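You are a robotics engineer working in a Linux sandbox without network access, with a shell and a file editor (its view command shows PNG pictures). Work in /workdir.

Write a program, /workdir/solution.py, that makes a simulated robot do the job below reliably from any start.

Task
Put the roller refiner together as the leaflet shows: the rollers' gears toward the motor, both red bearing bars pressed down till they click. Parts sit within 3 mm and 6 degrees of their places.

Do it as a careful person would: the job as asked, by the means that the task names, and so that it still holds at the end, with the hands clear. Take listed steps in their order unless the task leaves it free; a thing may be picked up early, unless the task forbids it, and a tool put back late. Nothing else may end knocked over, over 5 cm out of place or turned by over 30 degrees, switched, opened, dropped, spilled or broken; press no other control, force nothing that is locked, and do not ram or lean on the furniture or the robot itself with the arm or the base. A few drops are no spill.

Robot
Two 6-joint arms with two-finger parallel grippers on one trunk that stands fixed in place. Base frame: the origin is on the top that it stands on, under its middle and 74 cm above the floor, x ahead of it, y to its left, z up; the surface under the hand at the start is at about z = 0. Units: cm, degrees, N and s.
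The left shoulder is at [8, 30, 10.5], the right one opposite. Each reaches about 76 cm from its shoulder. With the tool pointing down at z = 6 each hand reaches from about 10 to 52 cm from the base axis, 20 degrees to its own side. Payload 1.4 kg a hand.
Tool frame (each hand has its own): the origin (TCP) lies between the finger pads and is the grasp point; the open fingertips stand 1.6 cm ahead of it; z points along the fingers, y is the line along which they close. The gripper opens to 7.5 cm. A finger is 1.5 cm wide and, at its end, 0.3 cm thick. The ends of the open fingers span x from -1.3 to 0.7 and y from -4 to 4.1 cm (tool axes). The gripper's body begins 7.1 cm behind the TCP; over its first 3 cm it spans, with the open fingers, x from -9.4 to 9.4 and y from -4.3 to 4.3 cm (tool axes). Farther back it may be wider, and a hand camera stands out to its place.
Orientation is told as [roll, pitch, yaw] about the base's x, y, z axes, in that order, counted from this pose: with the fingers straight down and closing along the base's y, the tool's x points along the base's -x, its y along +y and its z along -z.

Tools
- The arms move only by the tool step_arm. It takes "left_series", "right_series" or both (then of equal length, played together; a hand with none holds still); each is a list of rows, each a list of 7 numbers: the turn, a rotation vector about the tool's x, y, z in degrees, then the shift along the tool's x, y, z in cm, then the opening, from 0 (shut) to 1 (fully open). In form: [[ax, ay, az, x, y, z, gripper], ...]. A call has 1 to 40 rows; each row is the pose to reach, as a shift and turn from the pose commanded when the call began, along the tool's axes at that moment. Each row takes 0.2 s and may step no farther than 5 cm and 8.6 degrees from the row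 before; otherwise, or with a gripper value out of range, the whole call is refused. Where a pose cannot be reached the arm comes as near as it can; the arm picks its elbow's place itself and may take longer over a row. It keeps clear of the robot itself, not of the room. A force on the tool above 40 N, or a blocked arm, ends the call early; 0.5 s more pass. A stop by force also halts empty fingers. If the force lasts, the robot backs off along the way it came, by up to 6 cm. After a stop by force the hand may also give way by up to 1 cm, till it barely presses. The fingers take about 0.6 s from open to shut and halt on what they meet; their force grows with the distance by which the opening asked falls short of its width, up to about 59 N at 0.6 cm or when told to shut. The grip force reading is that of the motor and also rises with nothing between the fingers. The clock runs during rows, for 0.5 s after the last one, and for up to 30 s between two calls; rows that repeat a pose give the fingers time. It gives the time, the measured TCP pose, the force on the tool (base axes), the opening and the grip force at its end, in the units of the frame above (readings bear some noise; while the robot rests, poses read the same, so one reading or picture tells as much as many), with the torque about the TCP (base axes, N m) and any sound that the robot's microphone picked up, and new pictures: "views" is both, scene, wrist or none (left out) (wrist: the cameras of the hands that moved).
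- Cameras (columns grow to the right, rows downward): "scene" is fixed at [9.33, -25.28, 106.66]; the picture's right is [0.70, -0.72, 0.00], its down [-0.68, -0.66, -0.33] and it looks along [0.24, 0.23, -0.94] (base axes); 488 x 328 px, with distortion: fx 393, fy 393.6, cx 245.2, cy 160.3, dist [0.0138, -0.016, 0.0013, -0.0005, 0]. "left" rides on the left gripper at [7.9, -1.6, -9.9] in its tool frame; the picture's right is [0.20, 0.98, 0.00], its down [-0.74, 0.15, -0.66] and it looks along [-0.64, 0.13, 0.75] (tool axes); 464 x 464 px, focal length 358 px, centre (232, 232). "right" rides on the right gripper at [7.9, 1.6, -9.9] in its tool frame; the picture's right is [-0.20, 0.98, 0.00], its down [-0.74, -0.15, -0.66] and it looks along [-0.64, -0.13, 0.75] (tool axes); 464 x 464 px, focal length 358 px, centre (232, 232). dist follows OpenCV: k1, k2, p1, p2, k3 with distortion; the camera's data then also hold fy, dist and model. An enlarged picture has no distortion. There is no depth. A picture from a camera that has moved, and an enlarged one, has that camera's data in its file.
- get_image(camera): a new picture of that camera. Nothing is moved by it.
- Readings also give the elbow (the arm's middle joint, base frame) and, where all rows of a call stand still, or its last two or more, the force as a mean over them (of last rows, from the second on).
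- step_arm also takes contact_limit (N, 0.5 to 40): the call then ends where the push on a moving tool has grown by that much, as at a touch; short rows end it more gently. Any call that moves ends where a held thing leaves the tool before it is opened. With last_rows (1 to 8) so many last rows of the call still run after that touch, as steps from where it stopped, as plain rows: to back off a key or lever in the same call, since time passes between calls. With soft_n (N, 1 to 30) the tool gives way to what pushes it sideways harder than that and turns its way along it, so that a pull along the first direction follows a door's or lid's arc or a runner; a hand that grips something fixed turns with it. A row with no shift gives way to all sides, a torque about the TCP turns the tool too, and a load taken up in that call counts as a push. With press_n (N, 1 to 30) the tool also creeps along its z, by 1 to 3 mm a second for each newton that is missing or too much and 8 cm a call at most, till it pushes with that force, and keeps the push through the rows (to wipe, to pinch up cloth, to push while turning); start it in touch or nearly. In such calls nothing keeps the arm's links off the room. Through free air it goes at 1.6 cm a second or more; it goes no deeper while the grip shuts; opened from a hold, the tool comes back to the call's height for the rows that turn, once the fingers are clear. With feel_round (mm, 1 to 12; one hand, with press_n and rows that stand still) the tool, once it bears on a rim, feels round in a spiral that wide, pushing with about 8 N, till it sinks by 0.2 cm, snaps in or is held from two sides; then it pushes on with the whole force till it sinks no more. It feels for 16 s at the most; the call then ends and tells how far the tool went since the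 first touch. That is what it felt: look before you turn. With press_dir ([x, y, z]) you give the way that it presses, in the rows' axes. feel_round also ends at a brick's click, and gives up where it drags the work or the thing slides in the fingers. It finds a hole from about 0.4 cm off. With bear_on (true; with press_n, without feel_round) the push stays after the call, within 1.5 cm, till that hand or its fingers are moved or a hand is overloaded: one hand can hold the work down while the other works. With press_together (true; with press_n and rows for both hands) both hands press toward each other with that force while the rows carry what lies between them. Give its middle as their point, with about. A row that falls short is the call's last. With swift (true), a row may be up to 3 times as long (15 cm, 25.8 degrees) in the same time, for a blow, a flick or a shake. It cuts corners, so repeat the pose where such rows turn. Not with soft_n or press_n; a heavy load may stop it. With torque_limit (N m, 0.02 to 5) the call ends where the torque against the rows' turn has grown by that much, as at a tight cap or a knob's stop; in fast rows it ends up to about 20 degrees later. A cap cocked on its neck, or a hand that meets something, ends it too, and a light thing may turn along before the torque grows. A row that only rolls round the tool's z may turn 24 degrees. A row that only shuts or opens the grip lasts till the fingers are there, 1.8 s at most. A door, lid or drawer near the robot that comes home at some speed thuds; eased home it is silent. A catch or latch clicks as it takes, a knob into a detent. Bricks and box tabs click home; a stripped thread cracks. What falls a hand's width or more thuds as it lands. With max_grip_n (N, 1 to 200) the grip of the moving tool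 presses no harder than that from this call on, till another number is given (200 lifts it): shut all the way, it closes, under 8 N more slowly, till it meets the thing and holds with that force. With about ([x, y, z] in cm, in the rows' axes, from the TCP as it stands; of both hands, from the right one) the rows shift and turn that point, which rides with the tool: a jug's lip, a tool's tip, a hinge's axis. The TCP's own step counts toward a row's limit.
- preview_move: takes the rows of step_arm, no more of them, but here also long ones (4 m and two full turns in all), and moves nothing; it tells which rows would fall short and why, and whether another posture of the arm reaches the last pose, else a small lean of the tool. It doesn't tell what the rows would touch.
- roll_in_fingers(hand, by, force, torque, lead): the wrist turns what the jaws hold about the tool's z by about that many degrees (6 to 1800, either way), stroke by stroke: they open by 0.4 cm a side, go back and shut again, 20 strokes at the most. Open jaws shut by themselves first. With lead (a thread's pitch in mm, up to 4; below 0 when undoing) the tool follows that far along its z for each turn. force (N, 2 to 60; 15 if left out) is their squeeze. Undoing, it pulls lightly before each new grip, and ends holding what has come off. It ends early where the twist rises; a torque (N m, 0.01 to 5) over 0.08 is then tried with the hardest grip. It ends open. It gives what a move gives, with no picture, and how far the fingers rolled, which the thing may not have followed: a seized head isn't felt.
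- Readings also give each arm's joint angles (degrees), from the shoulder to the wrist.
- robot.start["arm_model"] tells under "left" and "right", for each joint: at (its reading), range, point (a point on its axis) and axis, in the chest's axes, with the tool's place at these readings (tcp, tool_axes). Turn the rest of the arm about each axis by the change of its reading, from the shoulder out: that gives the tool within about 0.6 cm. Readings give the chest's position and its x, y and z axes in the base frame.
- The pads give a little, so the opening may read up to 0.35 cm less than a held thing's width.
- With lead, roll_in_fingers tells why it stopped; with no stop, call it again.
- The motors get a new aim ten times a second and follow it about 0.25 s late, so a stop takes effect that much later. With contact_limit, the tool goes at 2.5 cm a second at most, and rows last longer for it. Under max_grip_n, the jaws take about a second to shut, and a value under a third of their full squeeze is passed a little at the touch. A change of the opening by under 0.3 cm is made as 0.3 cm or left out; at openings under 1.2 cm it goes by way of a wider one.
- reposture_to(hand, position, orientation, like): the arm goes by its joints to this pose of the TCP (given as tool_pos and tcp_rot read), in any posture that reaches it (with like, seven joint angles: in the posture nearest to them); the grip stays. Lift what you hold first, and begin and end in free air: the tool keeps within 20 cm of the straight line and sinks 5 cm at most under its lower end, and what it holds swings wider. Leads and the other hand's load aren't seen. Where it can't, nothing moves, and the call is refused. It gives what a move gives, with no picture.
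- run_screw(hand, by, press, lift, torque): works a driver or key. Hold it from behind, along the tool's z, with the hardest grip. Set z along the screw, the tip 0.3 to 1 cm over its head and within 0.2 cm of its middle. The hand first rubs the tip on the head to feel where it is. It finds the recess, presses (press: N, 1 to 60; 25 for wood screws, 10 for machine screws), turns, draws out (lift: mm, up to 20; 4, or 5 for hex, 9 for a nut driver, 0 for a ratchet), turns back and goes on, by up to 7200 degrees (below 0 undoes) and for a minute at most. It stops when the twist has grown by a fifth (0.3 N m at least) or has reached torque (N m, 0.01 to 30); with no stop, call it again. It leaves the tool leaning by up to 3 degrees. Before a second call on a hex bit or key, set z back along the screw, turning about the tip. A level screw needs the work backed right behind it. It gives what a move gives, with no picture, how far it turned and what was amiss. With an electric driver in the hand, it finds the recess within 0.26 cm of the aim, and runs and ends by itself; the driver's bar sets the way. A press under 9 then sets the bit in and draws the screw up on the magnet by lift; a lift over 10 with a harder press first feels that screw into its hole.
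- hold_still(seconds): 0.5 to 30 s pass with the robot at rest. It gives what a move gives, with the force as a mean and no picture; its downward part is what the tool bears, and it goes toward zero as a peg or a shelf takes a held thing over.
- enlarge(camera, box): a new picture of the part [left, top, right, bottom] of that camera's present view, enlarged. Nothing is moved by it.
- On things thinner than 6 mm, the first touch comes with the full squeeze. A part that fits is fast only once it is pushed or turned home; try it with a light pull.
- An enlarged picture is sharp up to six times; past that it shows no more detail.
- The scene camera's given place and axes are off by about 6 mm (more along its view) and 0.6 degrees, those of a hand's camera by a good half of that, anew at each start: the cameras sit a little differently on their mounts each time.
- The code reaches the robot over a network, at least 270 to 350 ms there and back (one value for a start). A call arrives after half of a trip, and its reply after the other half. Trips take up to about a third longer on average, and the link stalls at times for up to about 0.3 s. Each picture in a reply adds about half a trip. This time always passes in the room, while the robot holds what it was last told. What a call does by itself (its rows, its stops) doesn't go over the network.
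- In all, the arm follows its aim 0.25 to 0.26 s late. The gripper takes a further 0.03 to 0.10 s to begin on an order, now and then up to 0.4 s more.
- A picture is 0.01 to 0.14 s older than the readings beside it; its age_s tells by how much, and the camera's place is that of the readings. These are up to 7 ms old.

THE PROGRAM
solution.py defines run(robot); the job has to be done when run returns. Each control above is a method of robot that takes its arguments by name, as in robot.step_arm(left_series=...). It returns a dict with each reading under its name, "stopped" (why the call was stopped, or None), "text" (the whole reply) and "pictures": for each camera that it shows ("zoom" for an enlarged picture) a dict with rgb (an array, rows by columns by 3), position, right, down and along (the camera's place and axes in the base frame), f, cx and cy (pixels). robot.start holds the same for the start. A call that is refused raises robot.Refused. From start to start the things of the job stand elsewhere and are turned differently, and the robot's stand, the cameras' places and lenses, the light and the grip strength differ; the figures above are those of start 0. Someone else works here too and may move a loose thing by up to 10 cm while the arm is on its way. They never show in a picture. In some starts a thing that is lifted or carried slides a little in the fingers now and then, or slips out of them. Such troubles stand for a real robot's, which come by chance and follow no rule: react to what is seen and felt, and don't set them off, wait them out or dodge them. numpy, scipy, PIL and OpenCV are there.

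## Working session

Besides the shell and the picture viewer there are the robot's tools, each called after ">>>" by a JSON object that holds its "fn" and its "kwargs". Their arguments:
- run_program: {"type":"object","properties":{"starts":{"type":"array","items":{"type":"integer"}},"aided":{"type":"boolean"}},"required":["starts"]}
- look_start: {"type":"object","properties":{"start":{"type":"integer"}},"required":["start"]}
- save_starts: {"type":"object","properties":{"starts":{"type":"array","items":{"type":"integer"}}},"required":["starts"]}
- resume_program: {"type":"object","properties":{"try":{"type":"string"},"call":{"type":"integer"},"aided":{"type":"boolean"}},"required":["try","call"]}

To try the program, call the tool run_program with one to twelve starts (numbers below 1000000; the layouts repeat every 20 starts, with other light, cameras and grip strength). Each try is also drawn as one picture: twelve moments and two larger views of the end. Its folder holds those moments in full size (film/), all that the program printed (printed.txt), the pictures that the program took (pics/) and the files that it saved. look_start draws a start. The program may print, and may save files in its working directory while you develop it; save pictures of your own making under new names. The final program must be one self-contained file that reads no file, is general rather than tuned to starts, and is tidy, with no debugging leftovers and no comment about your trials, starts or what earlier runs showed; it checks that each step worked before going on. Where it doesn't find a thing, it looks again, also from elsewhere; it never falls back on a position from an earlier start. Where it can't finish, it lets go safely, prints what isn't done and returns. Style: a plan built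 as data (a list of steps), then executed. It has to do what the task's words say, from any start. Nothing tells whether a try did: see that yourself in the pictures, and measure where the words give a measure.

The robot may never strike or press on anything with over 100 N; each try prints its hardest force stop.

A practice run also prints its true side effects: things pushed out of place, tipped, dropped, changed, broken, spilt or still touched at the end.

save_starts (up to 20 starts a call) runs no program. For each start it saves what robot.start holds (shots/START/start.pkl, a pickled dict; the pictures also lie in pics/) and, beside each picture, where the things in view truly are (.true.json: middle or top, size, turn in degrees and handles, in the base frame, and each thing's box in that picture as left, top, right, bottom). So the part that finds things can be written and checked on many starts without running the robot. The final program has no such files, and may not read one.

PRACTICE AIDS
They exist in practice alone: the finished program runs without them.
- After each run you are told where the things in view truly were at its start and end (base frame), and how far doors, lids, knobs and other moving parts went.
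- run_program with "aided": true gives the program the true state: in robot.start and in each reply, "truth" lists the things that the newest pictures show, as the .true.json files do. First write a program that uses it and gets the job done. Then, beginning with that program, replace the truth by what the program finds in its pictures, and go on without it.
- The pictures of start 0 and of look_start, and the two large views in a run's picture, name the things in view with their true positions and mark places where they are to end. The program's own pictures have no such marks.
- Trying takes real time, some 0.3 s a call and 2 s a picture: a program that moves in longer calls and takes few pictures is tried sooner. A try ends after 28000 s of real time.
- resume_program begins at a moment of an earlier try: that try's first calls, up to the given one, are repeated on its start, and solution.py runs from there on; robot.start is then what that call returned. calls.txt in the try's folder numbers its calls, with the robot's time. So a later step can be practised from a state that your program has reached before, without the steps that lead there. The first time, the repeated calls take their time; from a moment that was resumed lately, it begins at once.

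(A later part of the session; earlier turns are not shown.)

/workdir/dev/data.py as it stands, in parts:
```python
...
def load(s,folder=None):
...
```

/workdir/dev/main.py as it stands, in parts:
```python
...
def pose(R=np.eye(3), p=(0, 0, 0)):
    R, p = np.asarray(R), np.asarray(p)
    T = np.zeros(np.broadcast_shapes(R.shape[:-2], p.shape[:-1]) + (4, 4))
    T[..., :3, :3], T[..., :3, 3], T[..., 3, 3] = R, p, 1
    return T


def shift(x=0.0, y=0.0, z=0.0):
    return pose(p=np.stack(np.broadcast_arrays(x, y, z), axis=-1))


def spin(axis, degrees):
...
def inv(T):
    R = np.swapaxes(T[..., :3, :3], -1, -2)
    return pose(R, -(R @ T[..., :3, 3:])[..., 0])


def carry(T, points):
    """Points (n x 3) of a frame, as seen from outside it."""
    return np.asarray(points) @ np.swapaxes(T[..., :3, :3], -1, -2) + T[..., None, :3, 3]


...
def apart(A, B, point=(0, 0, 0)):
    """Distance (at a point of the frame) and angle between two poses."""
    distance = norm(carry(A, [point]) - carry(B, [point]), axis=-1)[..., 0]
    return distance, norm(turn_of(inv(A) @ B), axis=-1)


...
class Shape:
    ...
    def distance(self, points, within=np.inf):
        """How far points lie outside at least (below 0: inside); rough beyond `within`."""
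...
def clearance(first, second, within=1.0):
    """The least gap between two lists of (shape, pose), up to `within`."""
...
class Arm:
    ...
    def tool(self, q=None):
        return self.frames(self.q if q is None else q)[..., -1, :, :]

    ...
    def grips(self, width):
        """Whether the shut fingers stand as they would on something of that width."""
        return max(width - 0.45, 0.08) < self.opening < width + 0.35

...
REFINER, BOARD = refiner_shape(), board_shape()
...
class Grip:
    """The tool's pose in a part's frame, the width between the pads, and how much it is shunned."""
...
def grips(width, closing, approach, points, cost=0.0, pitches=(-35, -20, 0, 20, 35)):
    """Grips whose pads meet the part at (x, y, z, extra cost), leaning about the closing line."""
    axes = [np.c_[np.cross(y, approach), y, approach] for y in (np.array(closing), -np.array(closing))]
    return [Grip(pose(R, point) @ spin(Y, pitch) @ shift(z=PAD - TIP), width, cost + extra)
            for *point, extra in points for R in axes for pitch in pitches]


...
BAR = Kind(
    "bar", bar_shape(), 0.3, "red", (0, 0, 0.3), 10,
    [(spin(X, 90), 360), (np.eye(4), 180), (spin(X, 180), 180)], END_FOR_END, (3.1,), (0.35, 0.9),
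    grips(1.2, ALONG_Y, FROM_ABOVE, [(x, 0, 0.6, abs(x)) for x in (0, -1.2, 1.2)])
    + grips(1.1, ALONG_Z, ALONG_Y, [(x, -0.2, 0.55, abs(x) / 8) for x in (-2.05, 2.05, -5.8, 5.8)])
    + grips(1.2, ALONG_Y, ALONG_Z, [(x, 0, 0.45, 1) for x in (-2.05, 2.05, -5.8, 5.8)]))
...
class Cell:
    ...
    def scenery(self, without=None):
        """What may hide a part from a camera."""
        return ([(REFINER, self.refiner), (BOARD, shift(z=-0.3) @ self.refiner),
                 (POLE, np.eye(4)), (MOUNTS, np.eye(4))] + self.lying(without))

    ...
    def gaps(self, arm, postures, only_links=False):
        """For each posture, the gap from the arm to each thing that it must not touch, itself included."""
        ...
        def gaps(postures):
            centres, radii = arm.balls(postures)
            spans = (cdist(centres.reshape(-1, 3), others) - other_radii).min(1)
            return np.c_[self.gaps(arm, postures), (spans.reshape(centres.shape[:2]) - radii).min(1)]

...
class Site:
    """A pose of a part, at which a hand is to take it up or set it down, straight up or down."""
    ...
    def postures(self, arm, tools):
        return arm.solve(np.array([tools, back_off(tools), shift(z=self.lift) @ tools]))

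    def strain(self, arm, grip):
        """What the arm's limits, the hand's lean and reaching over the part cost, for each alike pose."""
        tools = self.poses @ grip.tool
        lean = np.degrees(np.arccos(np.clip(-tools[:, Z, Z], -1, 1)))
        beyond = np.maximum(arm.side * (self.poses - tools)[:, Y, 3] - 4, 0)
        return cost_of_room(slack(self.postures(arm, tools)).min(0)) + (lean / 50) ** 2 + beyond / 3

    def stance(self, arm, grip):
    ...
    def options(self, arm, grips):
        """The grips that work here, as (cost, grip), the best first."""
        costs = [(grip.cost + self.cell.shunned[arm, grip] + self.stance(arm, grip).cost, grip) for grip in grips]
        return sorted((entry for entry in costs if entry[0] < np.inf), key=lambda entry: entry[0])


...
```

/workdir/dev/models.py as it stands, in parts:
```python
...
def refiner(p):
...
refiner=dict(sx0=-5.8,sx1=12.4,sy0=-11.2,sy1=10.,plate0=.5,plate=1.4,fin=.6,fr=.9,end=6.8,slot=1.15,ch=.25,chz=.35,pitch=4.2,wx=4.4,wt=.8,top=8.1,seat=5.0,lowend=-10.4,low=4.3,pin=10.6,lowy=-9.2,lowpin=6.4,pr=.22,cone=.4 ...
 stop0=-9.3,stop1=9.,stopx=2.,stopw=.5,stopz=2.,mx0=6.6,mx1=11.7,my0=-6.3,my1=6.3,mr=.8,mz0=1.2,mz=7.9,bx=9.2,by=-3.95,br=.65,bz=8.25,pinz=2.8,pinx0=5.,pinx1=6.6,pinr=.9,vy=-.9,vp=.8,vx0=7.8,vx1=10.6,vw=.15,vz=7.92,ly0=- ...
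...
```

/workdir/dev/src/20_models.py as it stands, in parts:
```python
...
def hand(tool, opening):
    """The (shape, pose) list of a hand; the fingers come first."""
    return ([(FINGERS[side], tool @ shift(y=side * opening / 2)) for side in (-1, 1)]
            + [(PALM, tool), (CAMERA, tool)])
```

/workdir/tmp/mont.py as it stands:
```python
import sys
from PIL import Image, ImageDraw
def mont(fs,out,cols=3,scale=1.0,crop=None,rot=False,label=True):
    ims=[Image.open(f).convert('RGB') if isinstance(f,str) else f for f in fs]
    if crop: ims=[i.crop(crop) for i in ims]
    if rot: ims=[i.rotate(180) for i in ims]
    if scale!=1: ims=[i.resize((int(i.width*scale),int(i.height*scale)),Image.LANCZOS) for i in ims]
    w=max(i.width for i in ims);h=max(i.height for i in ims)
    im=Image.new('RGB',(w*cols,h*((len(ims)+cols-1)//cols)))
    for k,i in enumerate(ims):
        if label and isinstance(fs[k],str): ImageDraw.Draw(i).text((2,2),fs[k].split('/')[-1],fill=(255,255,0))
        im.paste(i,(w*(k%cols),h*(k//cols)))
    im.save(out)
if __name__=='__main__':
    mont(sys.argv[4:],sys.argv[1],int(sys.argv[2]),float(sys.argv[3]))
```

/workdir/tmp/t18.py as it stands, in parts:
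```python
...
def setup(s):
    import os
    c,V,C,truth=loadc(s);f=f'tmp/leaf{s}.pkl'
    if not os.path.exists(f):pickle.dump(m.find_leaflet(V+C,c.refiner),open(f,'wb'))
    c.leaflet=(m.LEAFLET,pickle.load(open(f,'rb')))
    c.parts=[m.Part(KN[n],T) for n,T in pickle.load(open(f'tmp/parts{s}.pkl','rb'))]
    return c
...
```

```bash
cd /workdir && ./py -c "import main" && (./py tmp/t18.py 14 15 18 0 1 2 3 4 5 > tmp/t18a.txt 2>&1 & PYTHONPATH=dev OMP_NUM_THREADS=1 OPENBLAS_NUM_THREADS=1 python3 tmp/t18.py 6 7 8 9 10 11 12 13 16 17 > tmp/t18b.txt 2>&1; wait); head -30 tmp/t18a.txt; grep -c . tmp/t18a.txt tmp/t18b.txt; grep -E "FAIL|SETDOWN|NOPRESS|Error" tmp/t18a.txt tmp/t18b.txt
```

```text
start 14
  pan    r 5.8 g6 w0.1 at[8.4 0.  1.2] z[ 0.   0.3 -0.9] pick 1.3 o2.5 l19 seat 4.5 o2.5 l20 0.7s
  roller r 0.3 g1 w4 at[0.4 0.  0. ] z[ 0.3  0.  -0.9] pick 0.2 o6.4 l19 seat 0.2 o6.4 l20 0.4s
  roller l 3.9 g11 w4 at[-0.6  0.   0. ] z[ 0.3  0.  -0.9] pick 0.2 o6.4 l19 seat 3.2 o6.4 l48 4.2s
  roller l 1.8 g1 w4 at[0.4 0.  0. ] z[ 0.3  0.  -0.9] pick 0.2 o6.4 l21 seat 1.6 o5.4 l62 3.2s
  bar    r 2.3 g1 w1.2 at[0.  0.  0.6] z[ 0.3  0.  -0.9] pick 0.1 o3.6 l19 seat 2.2 o3.6 l20 2.3s PRESS 1.0 r l20
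  bar    r 59.7 g62 w1.1 at[ 5.8 -0.2  0.6] z[0. 1. 0.] pick 1.0 o2.5 l2 SETDOWN [16.34 -0.54  0.6 ] 1.0s
  bar    l 13.3 g62 w1.1 at[ 5.8 -0.2  0.6] z[0. 1. 0.] pick 1.6 o2.5 l0 MEET 2.9 g1 w1.2 at[0.  0.  0.6] z[ 0.3  0.  -0.9] seat 2.1 o3.6 l20 5.2s PRESS 0.9 r l20
  hopper r 0.3 g1 w5.4 at[0.  0.  3.4] z[ 0.  -0.3 -0.9] pick 0.2 o7.5 l20 seat 0.2 o7.5 l20 0.2s
  chute  r 5.1 g3 w0.2 at[-1.3 -3.6  2.1] z[ 0.  0. -1.] pick 1.9 o2.6 l19 seat 2.9 o2.6 l0 0.5s
start 15
  pan    r 6.2 g6 w0.1 at[8.4 0.  1.2] z[ 0.   0.3 -0.9] pick 1.6 o2.5 l20 seat 4.5 o2.5 l20 0.8s
  roller l 0.3 g1 w4 at[0.4 0.  0. ] z[ 0.3  0.  -0.9] pick 0.1 o6.4 l19 seat 0.2 o6.4 l21 1.0s
  roller l 3.9 g11 w4 at[-0.6  0.   0. ] z[ 0.3  0.  -0.9] pick 0.2 o6.4 l20 seat 3.2 o6.4 l48 4.5s
  roller l 1.7 g12 w4 at[-0.6  0.   0. ] z[ 0.  0. -1.] pick 0.0 o6.4 l1 seat 1.2 o6.4 l53 3.0s
  bar    r 12.3 g62 w1.1 at[ 5.8 -0.2  0.6] z[0. 1. 0.] pick 0.6 o3.5 l1 MEET 3.1 g1 w1.2 at[0.  0.  0.6] z[ 0.3  0.  -0.9] seat 2.1 o3.6 l20 3.6s PRESS 0.7 l l20
  bar    r 13.3 g62 w1.1 at[ 5.8 -0.2  0.6] z[0. 1. 0.] pick 1.4 o3.5 l1 MEET 3.1 g1 w1.2 at[0.  0.  0.6] z[ 0.3  0.  -0.9] seat 2.1 o3.6 l20 1.9s PRESS 0.7 l l20
  hopper r 0.3 g6 w5.4 at[0.  0.  3.4] z[ 0.   0.3 -0.9] pick 0.2 o7.5 l19 seat 0.2 o7.5 l20 0.2s
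  chute  r 2.3 g107 w0.2 at[2.3 3.6 0.6] z[-0.3  0.  -0.9] pick 1.1 o2.6 l18 seat 0.9 o2.6 l20 1.2s
start 18
  pan    l 5.8 g1 w0.1 at[8.4 0.  1.2] z[ 0.  -0.3 -0.9] pick 1.3 o2.5 l19 seat 4.5 o2.5 l20 0.5s
  roller l 0.3 g1 w4 at[0.4 0.  0. ] z[ 0.3  0.  -0.9] pick 0.2 o6.4 l20 seat 0.2 o6.4 l21 0.5s
  roller l 3.9 g11 w4 at[-0.6  0.   0. ] z[ 0.3  0.  -0.9] pick 0.2 o6.4 l20 seat 3.2 o6.4 l48 4.0s
  roller l 1.8 g12 w4 at[-0.6  0.   0. ] z[ 0.  0. -1.] pick 0.1 o6.4 l6 seat 1.2 o6.4 l53 2.0s
  bar    r 2.3 g1 w1.2 at[0.  0.  0.6] z[ 0.3  0.  -0.9] pick 0.2 o3.6 l21 seat 2.1 o3.6 l20 3.6s PRESS 1.0 l l35
  bar    l 15.0 g61 w1.1 at[ 5.8 -0.2  0.6] z[0.3 0.9 0. ] pick 2.9 o1.9 l20 MEET 3.4 g1 w1.2 at[0.  0.  0.6] z[ 0.3  0.  -0.9] seat 2.1 o3.6 l20 2.6s PRESS 0.7 l l20
  hopper r 1.0 g5 w5.4 at[0.  0.  3.4] z[ 0.   0.6 -0.8] pick 0.5 o7.5 l35 seat 0.5 o7.5 l35 0.2s
  chute  r 1.9 g106 w0.2 at[2.3 3.6 0.6] z[-0.6  0.  -0.8] pick 0.6 o2.6 l16 seat 1.0 o2.6 l35 1.6s
start 0
  pan    l 5.9 g1 w0.1 at[8.4 0.  1.2] z[ 0.  -0.3 -0.9] pick 1.4 o2.5 l22 seat 4.5 o2.5 l20 0.5s
tmp/t18a.txt:82
tmp/t18b.txt:8
tmp/t18a.txt:  bar    r 59.7 g62 w1.1 at[ 5.8 -0.2  0.6] z[0. 1. 0.] pick 1.0 o2.5 l2 SETDOWN [16.34 -0.54  0.6 ] 1.0s
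tmp/t18b.txt:ModuleNotFoundError: No module named 'cv2'
```

```bash
cd /workdir && ./py tmp/t18.py 6 7 8 9 10 11 12 13 16 17 > tmp/t18b.txt 2>&1; grep -E "FAIL|SETDOWN|NOPRESS|Error" tmp/t18b.txt; awk '/start/{print} {for(i=1;i<=NF;i++) if($i=="pick" && $(i+1)>4) print}' tmp/t18a.txt tmp/t18b.txt; free -m; cat dev/wrap.py
```

```text
   bar FAIL
  chute  r 59.2 g31 w0.2 at[ 0.3 -3.6  2.3] z[ 0.  0. -1.] pick 0.6 o2.6 l19 SETDOWN [16.98  0.75  1.34] 1.0s
start 14
start 15
start 18
start 0
start 1
start 2
start 3
start 4
start 5
start 6
start 7
start 8
start 9
start 10
start 11
  bar    r 17.0 g57 w1.1 at[-5.8 -0.2  0.6] z[0. 1. 0.] pick 4.5 o1.9 l1 MEET 3.7 g1 w1.2 at[0.  0.  0.6] z[ 0.3  0.  -0.9] seat 2.8 o3.6 l20 4.0s PRESS 1.0 l l35
  bar    r 18.8 g60 w1.1 at[ 5.8 -0.2  0.6] z[0.6 0.8 0. ] pick 5.9 o3.5 l34 MEET 4.2 g0 w1.2 at[0.  0.  0.6] z[ 0.6  0.  -0.8] seat 2.6 o3.6 l35 2.3s PRESS 0.7 l l20
start 12
start 13
start 16
start 17
               total        used        free      shared  buff/cache   available
Mem:            3984         333        3126          13         755        3651
Swap:              0           0           0
import pickle,time,traceback,sys,os
class Logger:
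    def __init__(s,robot):
        s._r=robot;s.start=robot.start;s.Refused=robot.Refused;s.log=[('start',{},robot.start)];s.t=time.time()
    def __getattr__(s,name):
        f=getattr(s._r,name)
        def call(**k):
            try:r=f(**k)
            except s.Refused as e:
                s.log.append((name,k,e.args));raise
            s.log.append((name,k,r));return r
        return call
    def save(s,**extra):
        pickle.dump(dict(log=s.log,**extra),open('log.pkl','wb'))
        print('calls',len(s.log),'pics',sum(n in('get_image','enlarge') for n,_,_ in s.log),'real',round(time.time()-s.t),'cpu',round(time.process_time()))
class Diverged(BaseException):pass
class Replay:
    class Refused(Exception):pass
    def __init__(s,folder):
        s.data=pickle.load(open(folder+'/log.pkl','rb'));s.log=s.data['log'];s.start=s.log[0][2];s.i=0
    def __getattr__(s,name):
        def call(**k):
            s.i+=1
            if s.i>=len(s.log) or s.log[s.i][0]!=name:raise Diverged(s.i)
            r=s.log[s.i][2]
            if isinstance(r,tuple):raise s.Refused(*r)
            return r
        return call
```

```bash
cd /workdir && grep -B8 -A3 -E "FAIL|SETDOWN" tmp/t18b.txt; cat dev/data.py | head -60
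```

```text
  hopper r 1.0 g0 w5.4 at[0.  0.  3.4] z[ 0.  -0.6 -0.8] pick 0.5 o7.5 l35 seat 0.5 o7.5 l35 0.2s
  chute  r 2.8 g46 w0.2 at[ 2.3 -3.6  0.6] z[-0.3  0.  -0.9] pick 1.8 o2.6 l1 seat 0.6 o2.6 l20 0.4s
start 16
  pan    r 5.9 g6 w0.1 at[8.4 0.  1.2] z[ 0.   0.3 -0.9] pick 1.4 o2.5 l22 seat 4.5 o2.5 l20 1.0s
  roller r 0.4 g1 w4 at[0.4 0.  0. ] z[ 0.3  0.  -0.9] pick 0.2 o6.4 l24 seat 0.2 o6.4 l20 2.8s
  roller l 3.9 g11 w4 at[-0.6  0.   0. ] z[ 0.3  0.  -0.9] pick 0.2 o6.4 l20 seat 3.2 o6.4 l48 3.6s
  roller l 1.8 g1 w4 at[0.4 0.  0. ] z[ 0.3  0.  -0.9] pick 0.2 o6.4 l20 seat 1.6 o5.4 l62 2.9s
  bar    r 2.4 g8 w1.2 at[0.  0.  0.6] z[ 0.3  0.  -0.9] pick 0.2 o3.6 l22 seat 2.3 o3.6 l20 1.2s PRESS 1.0 r l20
   bar FAIL
  hopper r 0.3 g6 w5.4 at[0.  0.  3.4] z[ 0.   0.3 -0.9] pick 0.2 o7.5 l19 seat 0.2 o7.5 l20 0.2s
  chute  r 3.1 g106 w0.2 at[2.3 3.6 0.6] z[-0.6  0.  -0.8] pick 0.6 o2.6 l14 seat 2.3 o2.6 l35 0.6s
start 17
  pan    l 16.1 g12 w0.1 at[ 8.4 -1.5  1.2] z[ 0.  0. -1.] pick 2.0 o1.3 l5 MEET 5.5 g6 w0.1 at[8.4 0.  1.2] z[ 0.   0.3 -0.9] seat 4.5 o2.5 l20 1.5s
  roller l 0.6 g1 w4 at[0.4 0.  0. ] z[ 0.3  0.  -0.9] pick 0.2 o6.4 l20 seat 0.5 o6.4 l21 0.7s
  roller l 3.9 g11 w4 at[-0.6  0.   0. ] z[ 0.3  0.  -0.9] pick 0.2 o6.4 l21 seat 3.2 o6.4 l48 3.0s
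  roller l 1.8 g1 w4 at[0.4 0.  0. ] z[ 0.3  0.  -0.9] pick 0.2 o6.4 l21 seat 1.6 o5.4 l62 1.9s
  bar    r 14.0 g62 w1.1 at[ 5.8 -0.2  0.6] z[0. 1. 0.] pick 1.0 o3.5 l4 MEET 4.2 g0 w1.2 at[0.  0.  0.6] z[ 0.6  0.  -0.8] seat 3.3 o3.6 l35 6.7s PRESS 1.0 l l35
  bar    r 12.2 g57 w1.1 at[-5.8 -0.2  0.6] z[0. 1. 0.] pick 0.6 o2.5 l2 MEET 3.1 g1 w1.2 at[0.  0.  0.6] z[ 0.3  0.  -0.9] seat 2.2 o3.6 l20 2.2s PRESS 1.0 l l35
  hopper r 6.4 g32 w0.3 at[0.  3.4 3.6] z[ 0.3  0.  -0.9] pick 1.0 o2.7 l21 seat 3.9 o2.7 l20 1.2s
  chute  r 59.2 g31 w0.2 at[ 0.3 -3.6  2.3] z[ 0.  0. -1.] pick 0.6 o2.6 l19 SETDOWN [16.98  0.75  1.34] 1.0s
  chute  r 6.5 g37 w0.2 at[ 0.3 -3.6  2.3] z[-0.3  0.  -0.9] pick 2.3 o2.6 l20 seat 3.6 o2.6 l20 1.5s
import sys,glob,pickle,time;sys.path[:0]=['/workdir/dev','/workdir/tmp']
import main as m,numpy as np,cv2,wrap
from mont import mont,Image
np.set_printoptions(precision=2,suppress=True,linewidth=200)
RUN={int(f.split('start')[1]):f for f in glob.glob('/workdir/runs/01[123]_start*')}
def load(s,folder=None):
    r=wrap.Replay(folder or RUN[s]);c=m.Cell(r);V=[];truth={}
    for n,k,rep in r.log:
        if isinstance(rep,tuple):continue
        if 'left_tool_pos' in rep:
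            for a in c.arms:a.take(rep)
        for t in rep.get('truth',[]):truth[t['name'],tuple(t['centre'])]=t
        if n=='get_image':V.append(m.View(c.arms[k['camera']=='right'],rep['pictures'][k['camera']]))
    n=r.data.get('n',0)
    return c,V[:n],V[n:],list(truth.values())
def draw(v,items,others=(),scale=2,crop=None):
    im=cv2.resize(v.rgb,None,fx=scale,fy=scale,interpolation=cv2.INTER_CUBIC);allp=[]
    for i,(sh,T) in enumerate(items):
        o=v.outline(sh,T,[x for x in list(others)+list(items) if x[1] is not T],3000);allp.append(o.pixels)
        for p in (o.pixels+.5)*scale-.5:cv2.circle(im,tuple((p*16).round().astype(int)),8,[(255,255,0),(0,255,255),(255,0,255)][i%3],-1,cv2.LINE_AA,4)
    im=Image.fromarray(im)
    if crop:
        c=(allp[0].mean(0) if len(allp[0]) else np.array([232,232]))*scale;im=im.crop((c[0]-crop,c[1]-crop,c[0]+crop,c[1]+crop))
    return im
def sheet(ims,cols=4,scale=1):mont(ims,'/workdir/tmp/m0.png',cols,scale)
def loadc(s):
    c,V,C,truth=load(s);T,A=pickle.load(open('/workdir/tmp/calib.pkl','rb'))[s];c.refiner=T
    for a,x in zip(c.arms,A):a.offset,a.base_error,a.mount=x
    for v in V+C:v.update()
    return c,V,C,truth
```

```bash
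cd /workdir && cat > tmp/t40.py <<'EOF'
from t18 import *
c=setup(16);print(c.refiner[:3,3])
for p in c.parts:print(p.kind.name,p.pose[:3,3],p.pose[:3,0],p.pose[:3,2])
for p in c.parts:
  if p.kind is m.BAR:
    s=m.Site(c,p,p.pose)
    for a in c.arms:
        o=s.options(a,m.BAR.grips);print(a.name,[(round(x,1),m.BAR.grips.index(g)) for x,g in o[:8]])
        st=[(round(s.strain(a,g).min(),1),i) for i,g in enumerate(m.BAR.grips)];print('  strain',sorted(st)[:12])
        for _,i in sorted(st)[:12]:
            g=m.BAR.grips[i];k=s.strain(a,g).argmin();tool=s.poses[k]@g.tool
            print('    ',i,[round(float(m.clearance(m.hand(tool,g.width),[ob],3)),1) for ob in s.obstacles],c.gaps(a,s.postures(a,tool),True).min(0))
EOF
./py tmp/t40.py; python3 - <<'EOF'
import json,glob
for f in glob.glob('/workdir/shots/16/*scene*.true.json')+glob.glob('/workdir/shots/16/pics/*scene*.true.json'):
    print(f); 
    for t in json.load(open(f)): print(t)
EOF
ls shots/16 shots/16/pics
```

```text
[ 35.12 -11.45   0.9 ]
roller [42.61 20.2   3.49] [1. 0. 0.] [-0.    0.01  1.  ]
roller [42.7  13.07  3.39] [ 1.   -0.    0.01] [-0.01  0.01  1.  ]
roller [42.81  5.96  3.56] [1.   0.   0.01] [-0.01  0.05  1.  ]
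bar [ 18.81 -21.08   1.18] [-0.99 -0.13 -0.07] [-0.13  0.99  0.  ]
bar [ 32.28 -36.69   2.65] [ 0.    1.   -0.03] [0.01 0.03 1.  ]
hopper [ 48.65 -31.96   0.68] [-0.8   0.59 -0.  ] [0.   0.01 1.  ]
pan [16.69  7.33  0.1 ] [-0.4   0.92 -0.01] [-0.03 -0.    1.  ]
chute [ 45.61 -50.19   0.79] [-0.21  0.91  0.36] [ 0.06 -0.35  0.93]
left []
  strain [(np.float64(4.6), 14), (np.float64(4.6), 29), (np.float64(4.9), 10), (np.float64(4.9), 25), (np.float64(5.2), 4), (np.float64(5.2), 9), (np.float64(5.3), 18), (np.float64(5.3), 23), (np.float64(inf), 0), (np.float64(inf), 1), (np.float64(inf), 2), (np.float64(inf), 3)]
     14 [-2.6, -2.0, 3.0, 3.0, 3.0, 3.0, 3.0, 3.0, 3.0, 2.1, 3.0, -2.8, 3.0, 3.0] [18.19  6.71 -8.09 16.53 -5.39 -1.79  6.14]
     29 [-2.6, -2.0, 3.0, 3.0, 3.0, 3.0, 3.0, 3.0, 3.0, 2.1, 3.0, -2.8, 3.0, 3.0] [18.19  6.71 -8.09 16.53 -5.39 -1.79  6.14]
     10 [-1.2, -1.8, 3.0, 3.0, 3.0, 3.0, 3.0, 3.0, 3.0, 0.4, 3.0, -3.2, 3.0, 3.0] [19.87  4.06 -8.48 21.52  0.08 -2.18  4.84]
     25 [-1.2, -1.8, 3.0, 3.0, 3.0, 3.0, 3.0, 3.0, 3.0, 0.4, 3.0, -3.2, 3.0, 3.0] [19.87  4.06 -8.48 21.52  0.08 -2.18  4.84]
     4 [-2.8, -2.0, 3.0, 3.0, 3.0, 3.0, 3.0, 3.0, 3.0, 1.7, 3.0, -2.7, 3.0, 3.0] [18.15  7.51 -7.98 15.28 -5.8  -1.68  6.56]
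     9 [-2.8, -2.0, 3.0, 3.0, 3.0, 3.0, 3.0, 3.0, 3.0, 1.7, 3.0, -2.7, 3.0, 3.0] [18.15  7.51 -7.98 15.28 -5.8  -1.68  6.56]
     18 [-1.6, -2.0, 3.0, 3.0, 3.0, 3.0, 3.0, 3.0, 3.0, 2.8, 3.0, -2.8, 3.0, 3.0] [18.92  5.76 -8.53 19.82 -3.66 -2.23  6.02]
     23 [-1.6, -2.0, 3.0, 3.0, 3.0, 3.0, 3.0, 3.0, 3.0, 2.8, 3.0, -2.8, 3.0, 3.0] [18.92  5.76 -8.53 19.82 -3.66 -2.23  6.02]
     0 [-1.4, -1.8, 3.0, 3.0, 3.0, 3.0, 3.0, 3.0, 3.0, 0.2, 3.0, -3.2, 3.0, 3.0] [19.7   3.78 -8.59 22.76  0.18 -2.29  4.59]
     1 [-1.7, -1.9, 3.0, 3.0, 3.0, 3.0, 3.0, 3.0, 3.0, -1.2, 3.0, -3.4, 3.0, 3.0] [18.52  3.63 -9.24 29.42  4.53 -2.94  3.66]
     2 [1.5, -2.0, 3.0, 3.0, 3.0, 3.0, 3.0, 3.0, 3.0, 1.4, 3.0, -3.7, 2.1, 3.0] [16.89  4.19 -9.9  38.14 12.41 -3.6   1.79]
     3 [3.0, 0.1, 3.0, 0.6, 3.0, 3.0, 3.0, 3.0, 3.0, 3.0, 3.0, -3.9, -1.2, 3.0] [ 17.95   4.56 -10.7   42.18  16.43  -4.4   -5.4 ]
right []
  strain [(np.float64(0.0), 32), (np.float64(0.0), 42), (np.float64(0.0), 62), (np.float64(0.2), 52), (np.float64(0.2), 61), (np.float64(0.5), 33), (np.float64(0.6), 53), (np.float64(0.7), 43), (np.float64(0.8), 41), (np.float64(1.3), 63), (np.float64(2.3), 54), (np.float64(5.2), 92)]
     32 [3.0, 3.0, 3.0, -0.4, 3.0, 3.0, 3.0, 3.0, 3.0, 3.0, 3.0, 1.0, -2.4, 3.0] [ 0.42  4.72  3.9  26.88  3.37 10.2  11.75]
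     42 [0.2, 1.3, 3.0, 1.1, 3.0, 3.0, 3.0, 3.0, 3.0, 3.0, 3.0, 1.3, -0.4, 3.0] [ 1.83  8.36  4.19 22.56  1.37 10.49 13.77]
     62 [-0.4, 0.6, 3.0, 3.0, 3.0, 3.0, 3.0, 3.0, 3.0, 3.0, 3.0, 1.5, 2.2, 3.0] [ 3.84 11.71  4.45 18.69 -0.75 10.75 13.37]
     52 [3.0, 3.0, 3.0, -0.6, 3.0, 3.0, 3.0, 3.0, 3.0, 3.0, 3.0, 0.7, -2.5, 3.0] [ 0.3   4.32  3.63 31.02  3.84  9.93 10.84]
     61 [1.5, 0.5, 3.0, 1.4, 3.0, 3.0, 3.0, 3.0, 3.0, 3.0, 3.0, 1.4, -0.3, 3.0] [ 1.73  5.3   4.91 25.66  2.1  11.21 12.47]
     33 [0.3, 2.4, 3.0, 1.1, 3.0, 3.0, 3.0, 3.0, 3.0, 3.0, 3.0, 0.9, -0.4, 3.0] [ 0.43  9.79  1.94 18.69 -0.73  8.24 13.27]
     53 [3.0, 3.0, 3.0, -0.3, 3.0, 3.0, 3.0, 3.0, 3.0, 3.0, 3.0, 0.6, -2.3, 3.0] [-0.73  6.09  1.68 22.54 -0.95  7.98 12.58]
     43 [-1.1, 1.0, 3.0, 3.0, 3.0, 3.0, 3.0, 3.0, 3.0, 3.0, 3.0, 1.2, 2.7, 3.0] [ 2.59 11.73  2.23 14.52 -1.84  8.53 13.49]
     41 [3.0, 1.6, 3.0, -0.3, 3.0, 3.0, 3.0, 3.0, 3.0, 3.0, 3.0, 1.1, -2.3, 3.0] [ 0.65  4.64  4.64 29.65  5.42 10.94  9.39]
     63 [-1.1, 0.5, 3.0, 3.0, 3.0, 3.0, 3.0, 3.0, 3.0, 3.0, 3.0, 1.4, 3.0, 3.0] [ 4.29 14.85  2.5  10.74 -2.7   8.8  14.9 ]
     54 [2.1, 1.0, 3.0, 1.1, 3.0, 3.0, 3.0, 3.0, 3.0, 3.0, 3.0, 0.5, -0.5, 3.0] [-0.75  8.53 -0.64 17.37 -5.16  5.66 12.87]
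     92 [3.0, -1.7, 3.0, -4.6, 3.0, 3.0, 3.0, 3.0, 3.0, 3.0, 3.0, -4.1, -4.8, 3.0] [ -0.4   -3.46 -12.84  36.94  13.07 -10.27  26.15]
left []
  strain [(np.float64(3.3), 30), (np.float64(3.3), 38), (np.float64(3.3), 39), (np.float64(3.3), 48), (np.float64(3.3), 49), (np.float64(3.3), 50), (np.float64(3.3), 58), (np.float64(3.3), 59), (np.float64(3.5), 51), (np.float64(inf), 0), (np.float64(inf), 1), (np.float64(inf), 2)]
     30 [-0.5, -2.0, 3.0, 1.4, 3.0, 3.0, 3.0, 0.2, 3.0, 3.0, 3.0, -1.2, -0.5, 3.0] [21.21 -2.6  -7.94 34.69  6.03 -1.64 -0.85]
     38 [0.5, -2.0, 3.0, 3.0, 3.0, 3.0, 3.0, -0.4, 3.0, 3.0, 3.0, -1.3, 2.1, 3.0] [24.23 -1.7  -7.94 31.62  3.46 -1.64 -0.12]
     39 [-1.0, -2.0, 3.0, 3.0, 3.0, 3.0, 3.0, -1.8, 3.0, 3.0, 3.0, -1.4, 2.6, 3.0] [25.35  2.05 -8.15 28.9   0.96 -1.85  2.64]
     48 [3.0, -2.0, 3.0, 3.0, 3.0, 3.0, 3.0, 1.9, 3.0, 3.0, 3.0, -1.2, 1.7, 3.0] [24.8  -4.05 -7.83 32.06  4.14 -1.53 -0.4 ]
     49 [1.7, -2.0, 3.0, 3.0, 3.0, 3.0, 3.0, 0.4, 3.0, 3.0, 3.0, -1.3, 2.5, 3.0] [26.21  0.42 -8.04 29.34  1.86 -1.74  1.79]
     50 [-0.4, -1.9, 3.0, 2.0, 3.0, 3.0, 3.0, -1.2, 3.0, 3.0, 3.0, -1.3, 0.5, 3.0] [20.99 -1.2  -8.04 34.29  6.02 -1.74 -0.1 ]
     58 [-0.2, -1.9, 3.0, 3.0, 3.0, 3.0, 3.0, -1.8, 3.0, 3.0, 3.0, -1.4, 2.5, 3.0] [23.47 -1.27 -8.04 31.21  3.44 -1.74  0.7 ]
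     59 [-1.1, -1.9, 3.0, 3.0, 3.0, 3.0, 3.0, -2.3, 3.0, 3.0, 3.0, -1.5, 1.7, 3.0] [24.28  3.39 -8.25 28.49  0.95 -1.95  3.16]
     51 [2.3, -1.9, 3.0, 0.7, 3.0, 3.0, 3.0, -1.6, 3.0, 3.0, 3.0, -1.2, -1.2, 3.0] [17.72 -5.87 -7.81 35.09  6.48 -1.51 -1.89]
     0 [3.0, 0.7, 3.0, 3.0, 3.0, 3.0, 3.0, 3.0, 3.0, 3.0, 3.0, 2.8, 3.0, 3.0] [nan nan nan nan nan nan nan]
     1 [3.0, 0.8, 3.0, 3.0, 3.0, 3.0, 3.0, 3.0, 3.0, 3.0, 3.0, 2.9, 3.0, 3.0] [nan nan nan nan nan nan nan]
     2 [3.0, 1.1, 3.0, 3.0, 3.0, 3.0, 3.0, 3.0, 3.0, 3.0, 3.0, 3.0, 3.0, 3.0] [nan nan nan nan nan nan nan]
right [(np.float64(0.0), 2), (np.float64(0.0), 7), (np.float64(0.2), 1), (np.float64(0.2), 3), (np.float64(0.2), 6), (np.float64(0.2), 8), (np.float64(1.2), 12), (np.float64(1.2), 17)]
  strain [(np.float64(0.0), 2), (np.float64(0.0), 7), (np.float64(0.0), 12), (np.float64(0.0), 17), (np.float64(0.0), 22), (np.float64(0.0), 27), (np.float64(0.2), 1), (np.float64(0.2), 3), (np.float64(0.2), 6), (np.float64(0.2), 8), (np.float64(0.2), 11), (np.float64(0.2), 13)]
     2 [3.0, 1.1, 3.0, 3.0, 3.0, 3.0, 3.0, 3.0, 3.0, 3.0, 3.0, 3.0, 3.0, 3.0] [12.42 13.29  5.51 14.83  4.77 11.81 20.55]
     7 [3.0, 1.1, 3.0, 3.0, 3.0, 3.0, 3.0, 3.0, 3.0, 3.0, 3.0, 3.0, 3.0, 3.0] [13.15 13.45  5.75 16.38 13.32 12.05 21.54]
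     12 [3.0, 1.2, 3.0, 3.0, 3.0, 3.0, 3.0, 3.0, 3.0, 3.0, 3.0, 3.0, 3.0, 3.0] [12.36 13.32  5.55 15.01  6.24 11.85 20.62]
     17 [3.0, 1.1, 3.0, 3.0, 3.0, 3.0, 3.0, 3.0, 3.0, 3.0, 3.0, 3.0, 3.0, 3.0] [13.45 13.47  5.78 16.62 14.23 12.08 21.78]
     22 [3.0, 1.1, 3.0, 3.0, 3.0, 3.0, 3.0, 3.0, 3.0, 3.0, 3.0, 3.0, 3.0, 3.0] [12.4  13.27  5.48 14.67  4.49 11.78 20.49]
     27 [3.0, 1.1, 3.0, 3.0, 3.0, 3.0, 3.0, 3.0, 3.0, 3.0, 3.0, 3.0, 3.0, 3.0] [12.89 13.44  5.72 16.14 12.42 12.02 21.32]
     1 [2.9, 0.8, 3.0, 3.0, 3.0, 3.0, 3.0, 3.0, 3.0, 3.0, 3.0, 2.9, 3.0, 3.0] [12.57 13.68  6.4  14.82  7.79 12.7  20.54]
     3 [3.0, 0.9, 3.0, 3.0, 3.0, 3.0, 3.0, 3.0, 3.0, 3.0, 3.0, 2.9, 3.0, 3.0] [12.03 12.51  3.17 13.97  1.85  9.47 17.21]
     6 [2.9, 0.8, 3.0, 3.0, 3.0, 3.0, 3.0, 3.0, 3.0, 3.0, 3.0, 2.9, 3.0, 3.0] [12.57 13.68  6.4  14.82  7.79 12.7  20.54]
     8 [3.0, 0.9, 3.0, 3.0, 3.0, 3.0, 3.0, 3.0, 3.0, 3.0, 3.0, 2.9, 3.0, 3.0] [12.03 12.51  3.17 13.97  1.85  9.47 17.21]
     11 [2.0, 0.8, 3.0, 3.0, 3.0, 3.0, 3.0, 3.0, 3.0, 3.0, 3.0, 2.8, 3.0, 3.0] [12.45 13.66  6.37 14.66  6.33 12.67 20.49]
     13 [3.0, 1.0, 3.0, 3.0, 3.0, 3.0, 3.0, 3.0, 3.0, 3.0, 3.0, 2.9, 3.0, 3.0] [12.2  12.35  3.2  14.06  3.05  9.5  17.94]
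/workdir/shots/16/pics/000_scene.true.json
time_s
things
shots/16:
pics
start.pkl

shots/16/pics:
000_left.json
000_left.png
000_left.true.json
000_right.json
000_right.png
000_right.true.json
000_scene.json
000_scene.png
000_scene.true.json
```

```bash
cd /workdir && cat > tmp/t41.py <<'EOF'
# coverage: parts moved by up to 9 cm; is there a grip?
from t18 import *
import functools
rng=np.random.default_rng(int(sys.argv[1]))
pad=shift(z=m.TIP-m.PAD)
@functools.cache
def finer(kind):
    return [m.Grip(g.tool@pad@spin(Y,p)@m.inv(pad),g.width,g.cost+1) for g in kind.grips for p in (-10,-5,5,10)]
def any_grip(c,s,G):
    for a in c.arms:
        for g in G:
            if s.stance(a,g).cost<np.inf:return True
    return False
res=[]
for L in map(int,sys.argv[2:]):
    c=setup(L)
    for p in c.parts:
        if p.kind is m.ROLLER:continue
        T0=p.pose;sh=p.kind.shape
        for rep in range(6):
            for _ in range(50):
                d=rng.uniform(2.5,9);w=rng.uniform(0,2*np.pi);T=shift(d*np.cos(w),d*np.sin(w))@T0
                T=shift(z=-m.carry(T,sh.corners)[:,Z].min())@T
                if m.BOARD.distance(m.carry(m.inv(c.refiner)@T,sh.points)).min()<0.1:T=shift(z=.9)@T
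                sc=c.scenery(p)
                if m.clearance([(sh,T)],sc[:1]+sc[2:]+[c.leaflet],2)>1 and m.clearance([(sh,T)],sc[1:2])>0.2:break
            else:continue
            s=m.Site(c,p,T);ok=any_grip(c,s,p.kind.grips);ok2=ok or any_grip(c,s,finer(p.kind))
            res.append((L,p.kind.name,T,ok,ok2))
            if not ok:print(L,p.kind.name,T0[:3,3],'->',T[:3,3],T[:3,0],ok2,flush=True)
print(len(res),sum(not r[3] for r in res),sum(not r[4] for r in res))
pickle.dump(res,open(f'tmp/cover{sys.argv[1]}.pkl','wb'))
EOF
(timeout 550 ./py tmp/t41.py 1 0 1 2 3 4 5 6 7 8 > tmp/c1.txt 2>&1 & sleep 2; timeout 550 ./py tmp/t41.py 2 9 10 11 12 13 14 15 16 17 18 > tmp/c2.txt 2>&1; wait); cat tmp/c1.txt tmp/c2.txt
```

```text
0 chute [ 49.42 -39.19   0.42] -> [ 52.61 -41.36   1.21] [0.13 0.93 0.34] False
2 bar [ 17.79 -40.     1.45] -> [ 17.79 -33.47   1.48] [ 0.2  -0.98  0.08] True
2 bar [ 17.79 -40.     1.45] -> [ 16.96 -32.31   1.48] [ 0.2  -0.98  0.08] False
4 bar [ 23.23 -25.83   1.45] -> [ 20.3  -29.19   1.26] [-0.19  0.98 -0.06] False
4 bar [ 23.23 -25.83   1.45] -> [ 17.53 -27.4    1.26] [-0.19  0.98 -0.06] False
5 chute [ 52.17 -34.4    0.41] -> [ 57.   -38.5    0.79] [-0.65 -0.59  0.48] True
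5 chute [ 52.17 -34.4    0.41] -> [ 60.35 -36.96   0.79] [-0.65 -0.59  0.48] True
5 chute [ 52.17 -34.4    0.41] -> [ 60.98 -34.     0.79] [-0.65 -0.59  0.48] True
8 chute [ 52.7  -26.62   0.54] -> [ 58.98 -32.64   0.51] [-0.85 -0.05  0.53] True
8 chute [ 52.7  -26.62   0.54] -> [ 58.19 -28.     0.51] [-0.85 -0.05  0.53] True
270 10 4
9 chute [ 50.71 -39.02   0.75] -> [ 58.88 -41.01   0.4 ] [-0.05  0.94  0.35] False
18 bar [  8.48 -12.53   0.58] -> [ -0.03 -11.87   0.63] [-0.54  0.84 -0.  ] False
299 2 2
```

```bash
cd /workdir && cat > tmp/t42.py <<'EOF'
from t18 import *
R=pickle.load(open('tmp/cover1.pkl','rb'))+pickle.load(open('tmp/cover2.pkl','rb'))
for L,n,T,ok,ok2 in R:
    if ok2:continue
    c=setup(L);p=min((p for p in c.parts if p.kind.name==n),key=lambda p:m.apart(p.pose,T)[1]);s=m.Site(c,p,T);print(L,n,T[:3,3],c.refiner[:3,3])
    G=p.kind.grips+(m.grips(2.9,m.ALONG_Z,m.ALONG_Y,[(x,0,-.35,2) for x in (-4.1,0,4.1)]) if n=='bar' else [])
    for a in c.arms:
        st=sorted((round(float(s.strain(a,g).min()),1),i) for i,g in enumerate(G))
        for x,i in st[:7]:
            if x==np.inf:break
            g=G[i];k=s.strain(a,g).argmin();tool=s.poses[k]@g.tool
            cl=[round(float(m.clearance(m.hand(tool,g.width),[ob],3)),1) for ob in s.obstacles]
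            print('    ',a.name[0],i,x,f'{s.stance(a,g).cost:.1f}',[(j-len(cl) if j>8 else j,v) for j,v in enumerate(cl) if v<0.8],c.gaps(a,s.postures(a,tool),True).min(0)[:7].round(1))
EOF
./py tmp/t42.py
```

```text
0 chute [ 52.61 -41.36   1.21] [35.31 -1.41  0.9 ]
2 bar [ 16.96 -32.31   1.48] [ 30.21 -11.61   0.9 ]
     l 65 0.8 inf [(3, -3.0), (-3, 0.4), (-2, -5.0)] [21.8 -0.5  2.7 36.1 10.5  9.  -2.3]
     l 135 0.8 inf [(1, 0.5), (3, -2.6), (-3, 0.3), (-2, -4.5)] [20.8 -1.   2.9 34.8  9.2  9.2 -1.5]
     l 45 2.6 inf [(3, -3.0), (-3, 0.7), (-2, -5.0)] [17.9 -2.6  3.  35.3  9.7  9.3 -1.8]
     l 75 3.4 inf [(0, -0.7), (1, -2.0), (-3, -1.9)] [19.3  4.7 -4.8  7.7 -6.   1.5  4.5]
     l 80 3.4 inf [(0, -0.7), (1, -2.0), (-3, -1.9)] [19.3  4.7 -4.8  7.7 -6.   1.5  4.5]
     l 95 3.8 inf [(0, -2.1), (1, -2.0), (-3, -2.2)] [20.2  6.  -5.1  8.2 -7.3  1.2  4.7]
     l 100 3.8 inf [(0, -2.1), (1, -2.0), (-3, -2.2)] [20.2  6.  -5.1  8.2 -7.3  1.2  4.7]
     r 57 0.4 inf [(3, -2.2), (-2, -4.1)] [-2.9  4.3  4.  30.  13.4 10.3  8. ]
     r 58 0.4 inf [(3, -1.0), (-2, -3.0)] [-0.9  4.3  2.2 28.2 13.7  8.5 17.5]
     r 118 0.4 inf [(3, -1.3), (-2, -3.3)] [-1.   5.4  2.2 27.2 14.2  8.5 16.1]
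     r 38 0.5 inf [(3, -2.1), (-2, -4.1)] [-2.   4.5  1.9 28.6 13.7  8.2 14.2]
     r 128 0.5 inf [(1, 0.7), (3, -1.5), (-2, -3.4)] [-2.3  4.6  1.8 27.6 12.2  8.1 12.9]
     r 48 1.0 inf [(3, -2.2), (-2, -4.1)] [-3.2  3.   1.6 28.9 11.7  7.9 11. ]
     r 139 1.3 inf [(1, 0.5), (3, -1.5), (-3, 0.3), (-2, -3.5)] [-2.9  4.6 -0.7 26.5 12.1  5.6 15.5]
4 bar [ 20.3  -29.19   1.26] [35.45 -1.51  0.9 ]
     l 30 0.7 inf [(-2, -0.8)] [21.1  2.2  3.2 39.9 10.5  9.5  1.6]
     l 50 0.7 inf [(-3, 0.6), (-2, -0.5)] [23.2  1.9  3.  40.5 11.2  9.3  1.2]
     l 110 0.7 inf [(3, 0.2), (-3, -0.1), (-2, -1.8)] [22.5  1.5  2.6 41.  11.7  8.9  0.8]
     l 120 0.7 inf [(3, 0.7), (-3, 0.2), (-2, -1.2)] [19.3  1.1  2.8 40.3 10.9  9.1  1.4]
     l 15 3.8 inf [(1, -1.6), (7, -1.4), (-3, -1.2)] [16.6  7.2 -4.2 10.8 -1.9  2.1  7.6]
     l 20 3.8 inf [(1, -1.6), (7, -1.4), (-3, -1.2)] [16.6  7.2 -4.2 10.8 -1.9  2.1  7.6]
     l 0 3.9 inf [(1, -1.7), (7, -1.4), (-3, -1.3)] [17.2  7.2 -4.3 10.9 -2.2  2.   7.4]
     r 43 0.3 inf [(-2, -0.7)] [-1.2  3.9  1.8 33.1 16.7  8.1 13.3]
     r 63 0.3 inf [(-2, -0.5)] [-0.1  5.2  2.1 33.  17.4  8.4 15.9]
     r 133 0.3 inf [(3, 0.6), (-3, 0.5), (-2, -1.4)] [-1.5  4.6  1.5 34.  18.   7.8 14.4]
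     r 44 0.5 inf [(-2, -0.5)] [-1.1  4.6 -0.4 31.9 15.2  5.9 18.7]
     r 124 0.5 inf [(3, 0.6), (-3, 0.2), (-2, -1.4)] [-2.   4.3 -1.  32.9 16.   5.3 17. ]
     r 134 0.6 inf [(-3, 0.4), (-2, -0.5)] [-1.2  4.9 -0.7 32.8 15.1  5.6 20.3]
     r 34 0.7 inf [(-2, -0.7)] [-1.9  4.5 -0.6 31.9 17.1  5.7 15.8]
4 bar [ 17.53 -27.4    1.26] [35.45 -1.51  0.9 ]
     l 51 0.4 inf [(3, -0.8), (-3, 0.7), (-2, -2.8)] [13.8  1.7  3.6 42.8 13.5  9.9 -0.3]
     l 30 0.7 inf [(3, -1.3), (-2, -3.2)] [22.   1.8  3.2 42.6 13.3  9.5 -0.2]
     l 50 0.7 inf [(3, 0.3), (-3, 0.6), (-2, -1.6)] [22.4  1.8  3.  43.2 14.   9.3 -0.6]
     l 110 0.7 inf [(3, -1.3), (-3, -0.1), (-2, -3.2)] [23.   1.4  2.6 43.7 14.5  8.9 -0.9]
     l 120 0.7 inf [(3, -2.0), (-3, 0.2), (-2, -4.0)] [20.8 -0.1  2.8 43.  13.7  9.1 -0.4]
     l 40 0.9 inf [(3, -0.8), (-2, -2.8)] [18.5 -0.1  3.5 42.  12.5  9.8  0.3]
     l 15 3.5 inf [(1, -1.3), (7, -0.4), (-3, -1.2)] [18.8  6.7 -4.2 13.7 -2.4  2.1  6.2]
     r 63 0.3 inf [(3, -0.6), (-2, -2.3)] [-2.1  4.6  2.1 36.1 18.   8.4 13.2]
     r 118 0.5 inf [(3, -1.1), (-3, -0.0), (-2, -3.0)] [-2.8  5.6 -0.1 43.6 14.5  6.2  0.5]
     r 133 0.5 inf [(3, -1.2), (-3, 0.5), (-2, -3.0)] [-3.2  3.9  1.5 37.2 16.6  7.8 11.5]
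     r 38 0.6 inf [(3, -0.6), (-2, -2.2)] [-2.8  3.6  0.5 42.1 13.3  6.8  2.8]
     r 44 0.8 inf [(3, -0.6), (-2, -2.2)] [-2.8  4.2 -0.4 35.  16.5  5.9 16.1]
     r 134 0.8 inf [(3, -1.1), (-3, 0.4), (-2, -2.9)] [-3.2  4.8 -0.7 35.9 15.6  5.6 17.8]
     r 64 0.9 inf [(3, -0.1), (-2, -2.0)] [-2.7  4.7 -0.1 34.8 15.1  6.2 19.3]
9 chute [ 58.88 -41.01   0.4 ] [35.56 -1.33  0.9 ]
     r 62 1.4 inf [(-1, -0.1)] [17.3 19.2  0.7 -1.2  9.3  7.  18.9]
18 bar [ -0.03 -11.87   0.63] [30.44  3.39  0.9 ]
     l 31 0.2 inf [(2, 0.2), (-3, 0.5)] [17.7  4.2  4.  38.6 15.5 10.3 -6.9]
     l 41 0.2 inf [(2, -0.3), (-3, 0.5)] [17.8  4.2  4.  38.4 15.1 10.3 -5.8]
     l 51 0.2 inf [(2, -1.3), (-3, 0.4)] [17.2  4.2  4.  38.6 15.7 10.3 -4.7]
     l 52 0.2 inf [(2, 0.2), (-3, 0.6)] [13.5  5.9  3.2 38.8 15.5  9.5 -5.6]
     l 111 0.2 inf [(2, -0.2), (-3, 0.2)] [17.9  4.   3.8 38.9 15.9 10.1 -5.6]
     l 121 0.2 inf [(2, -0.1), (-3, 0.2)] [18.2  4.   3.8 38.8 15.6 10.1 -6.1]
     l 131 0.2 inf [(2, -0.5), (-3, 0.3), (-2, 0.3)] [17.6  2.3  3.8 38.5 15.2 10.1 -5.1]
     r 37 0.0 inf [(2, -1.4), (-3, 0.6)] [ 4.3  7.3  3.2 38.7 14.2  9.5 -1.8]
     r 47 0.0 inf [(2, 0.0), (-3, 0.6), (-2, -0.5)] [ 1.5  7.3  3.2 37.4 17.   9.5 -2.2]
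     r 67 0.0 inf [(3, -1.7), (-3, 0.7), (-2, -3.7)] [-0.8  7.3  3.2 36.3 17.   9.5 -0.4]
     r 117 0.0 inf [(2, -1.0), (-3, 0.4)] [ 5.6  4.3  3.  39.5 13.8  9.3 -0.3]
     r 127 0.0 inf [(2, -0.5), (-3, 0.4)] [ 2.7  7.1  3.  37.9 15.6  9.3 -1.5]
     r 137 0.0 inf [(2, 0.2), (3, -0.6), (-3, 0.4), (-2, -2.6)] [-0.   7.1  3.  36.5 18.   9.3 -0.8]
     r 36 0.2 inf [(2, -0.7), (-3, 0.5), (-2, -0.3)] [ 1.1  4.2  4.  35.4 16.8 10.3 -1.3]
```

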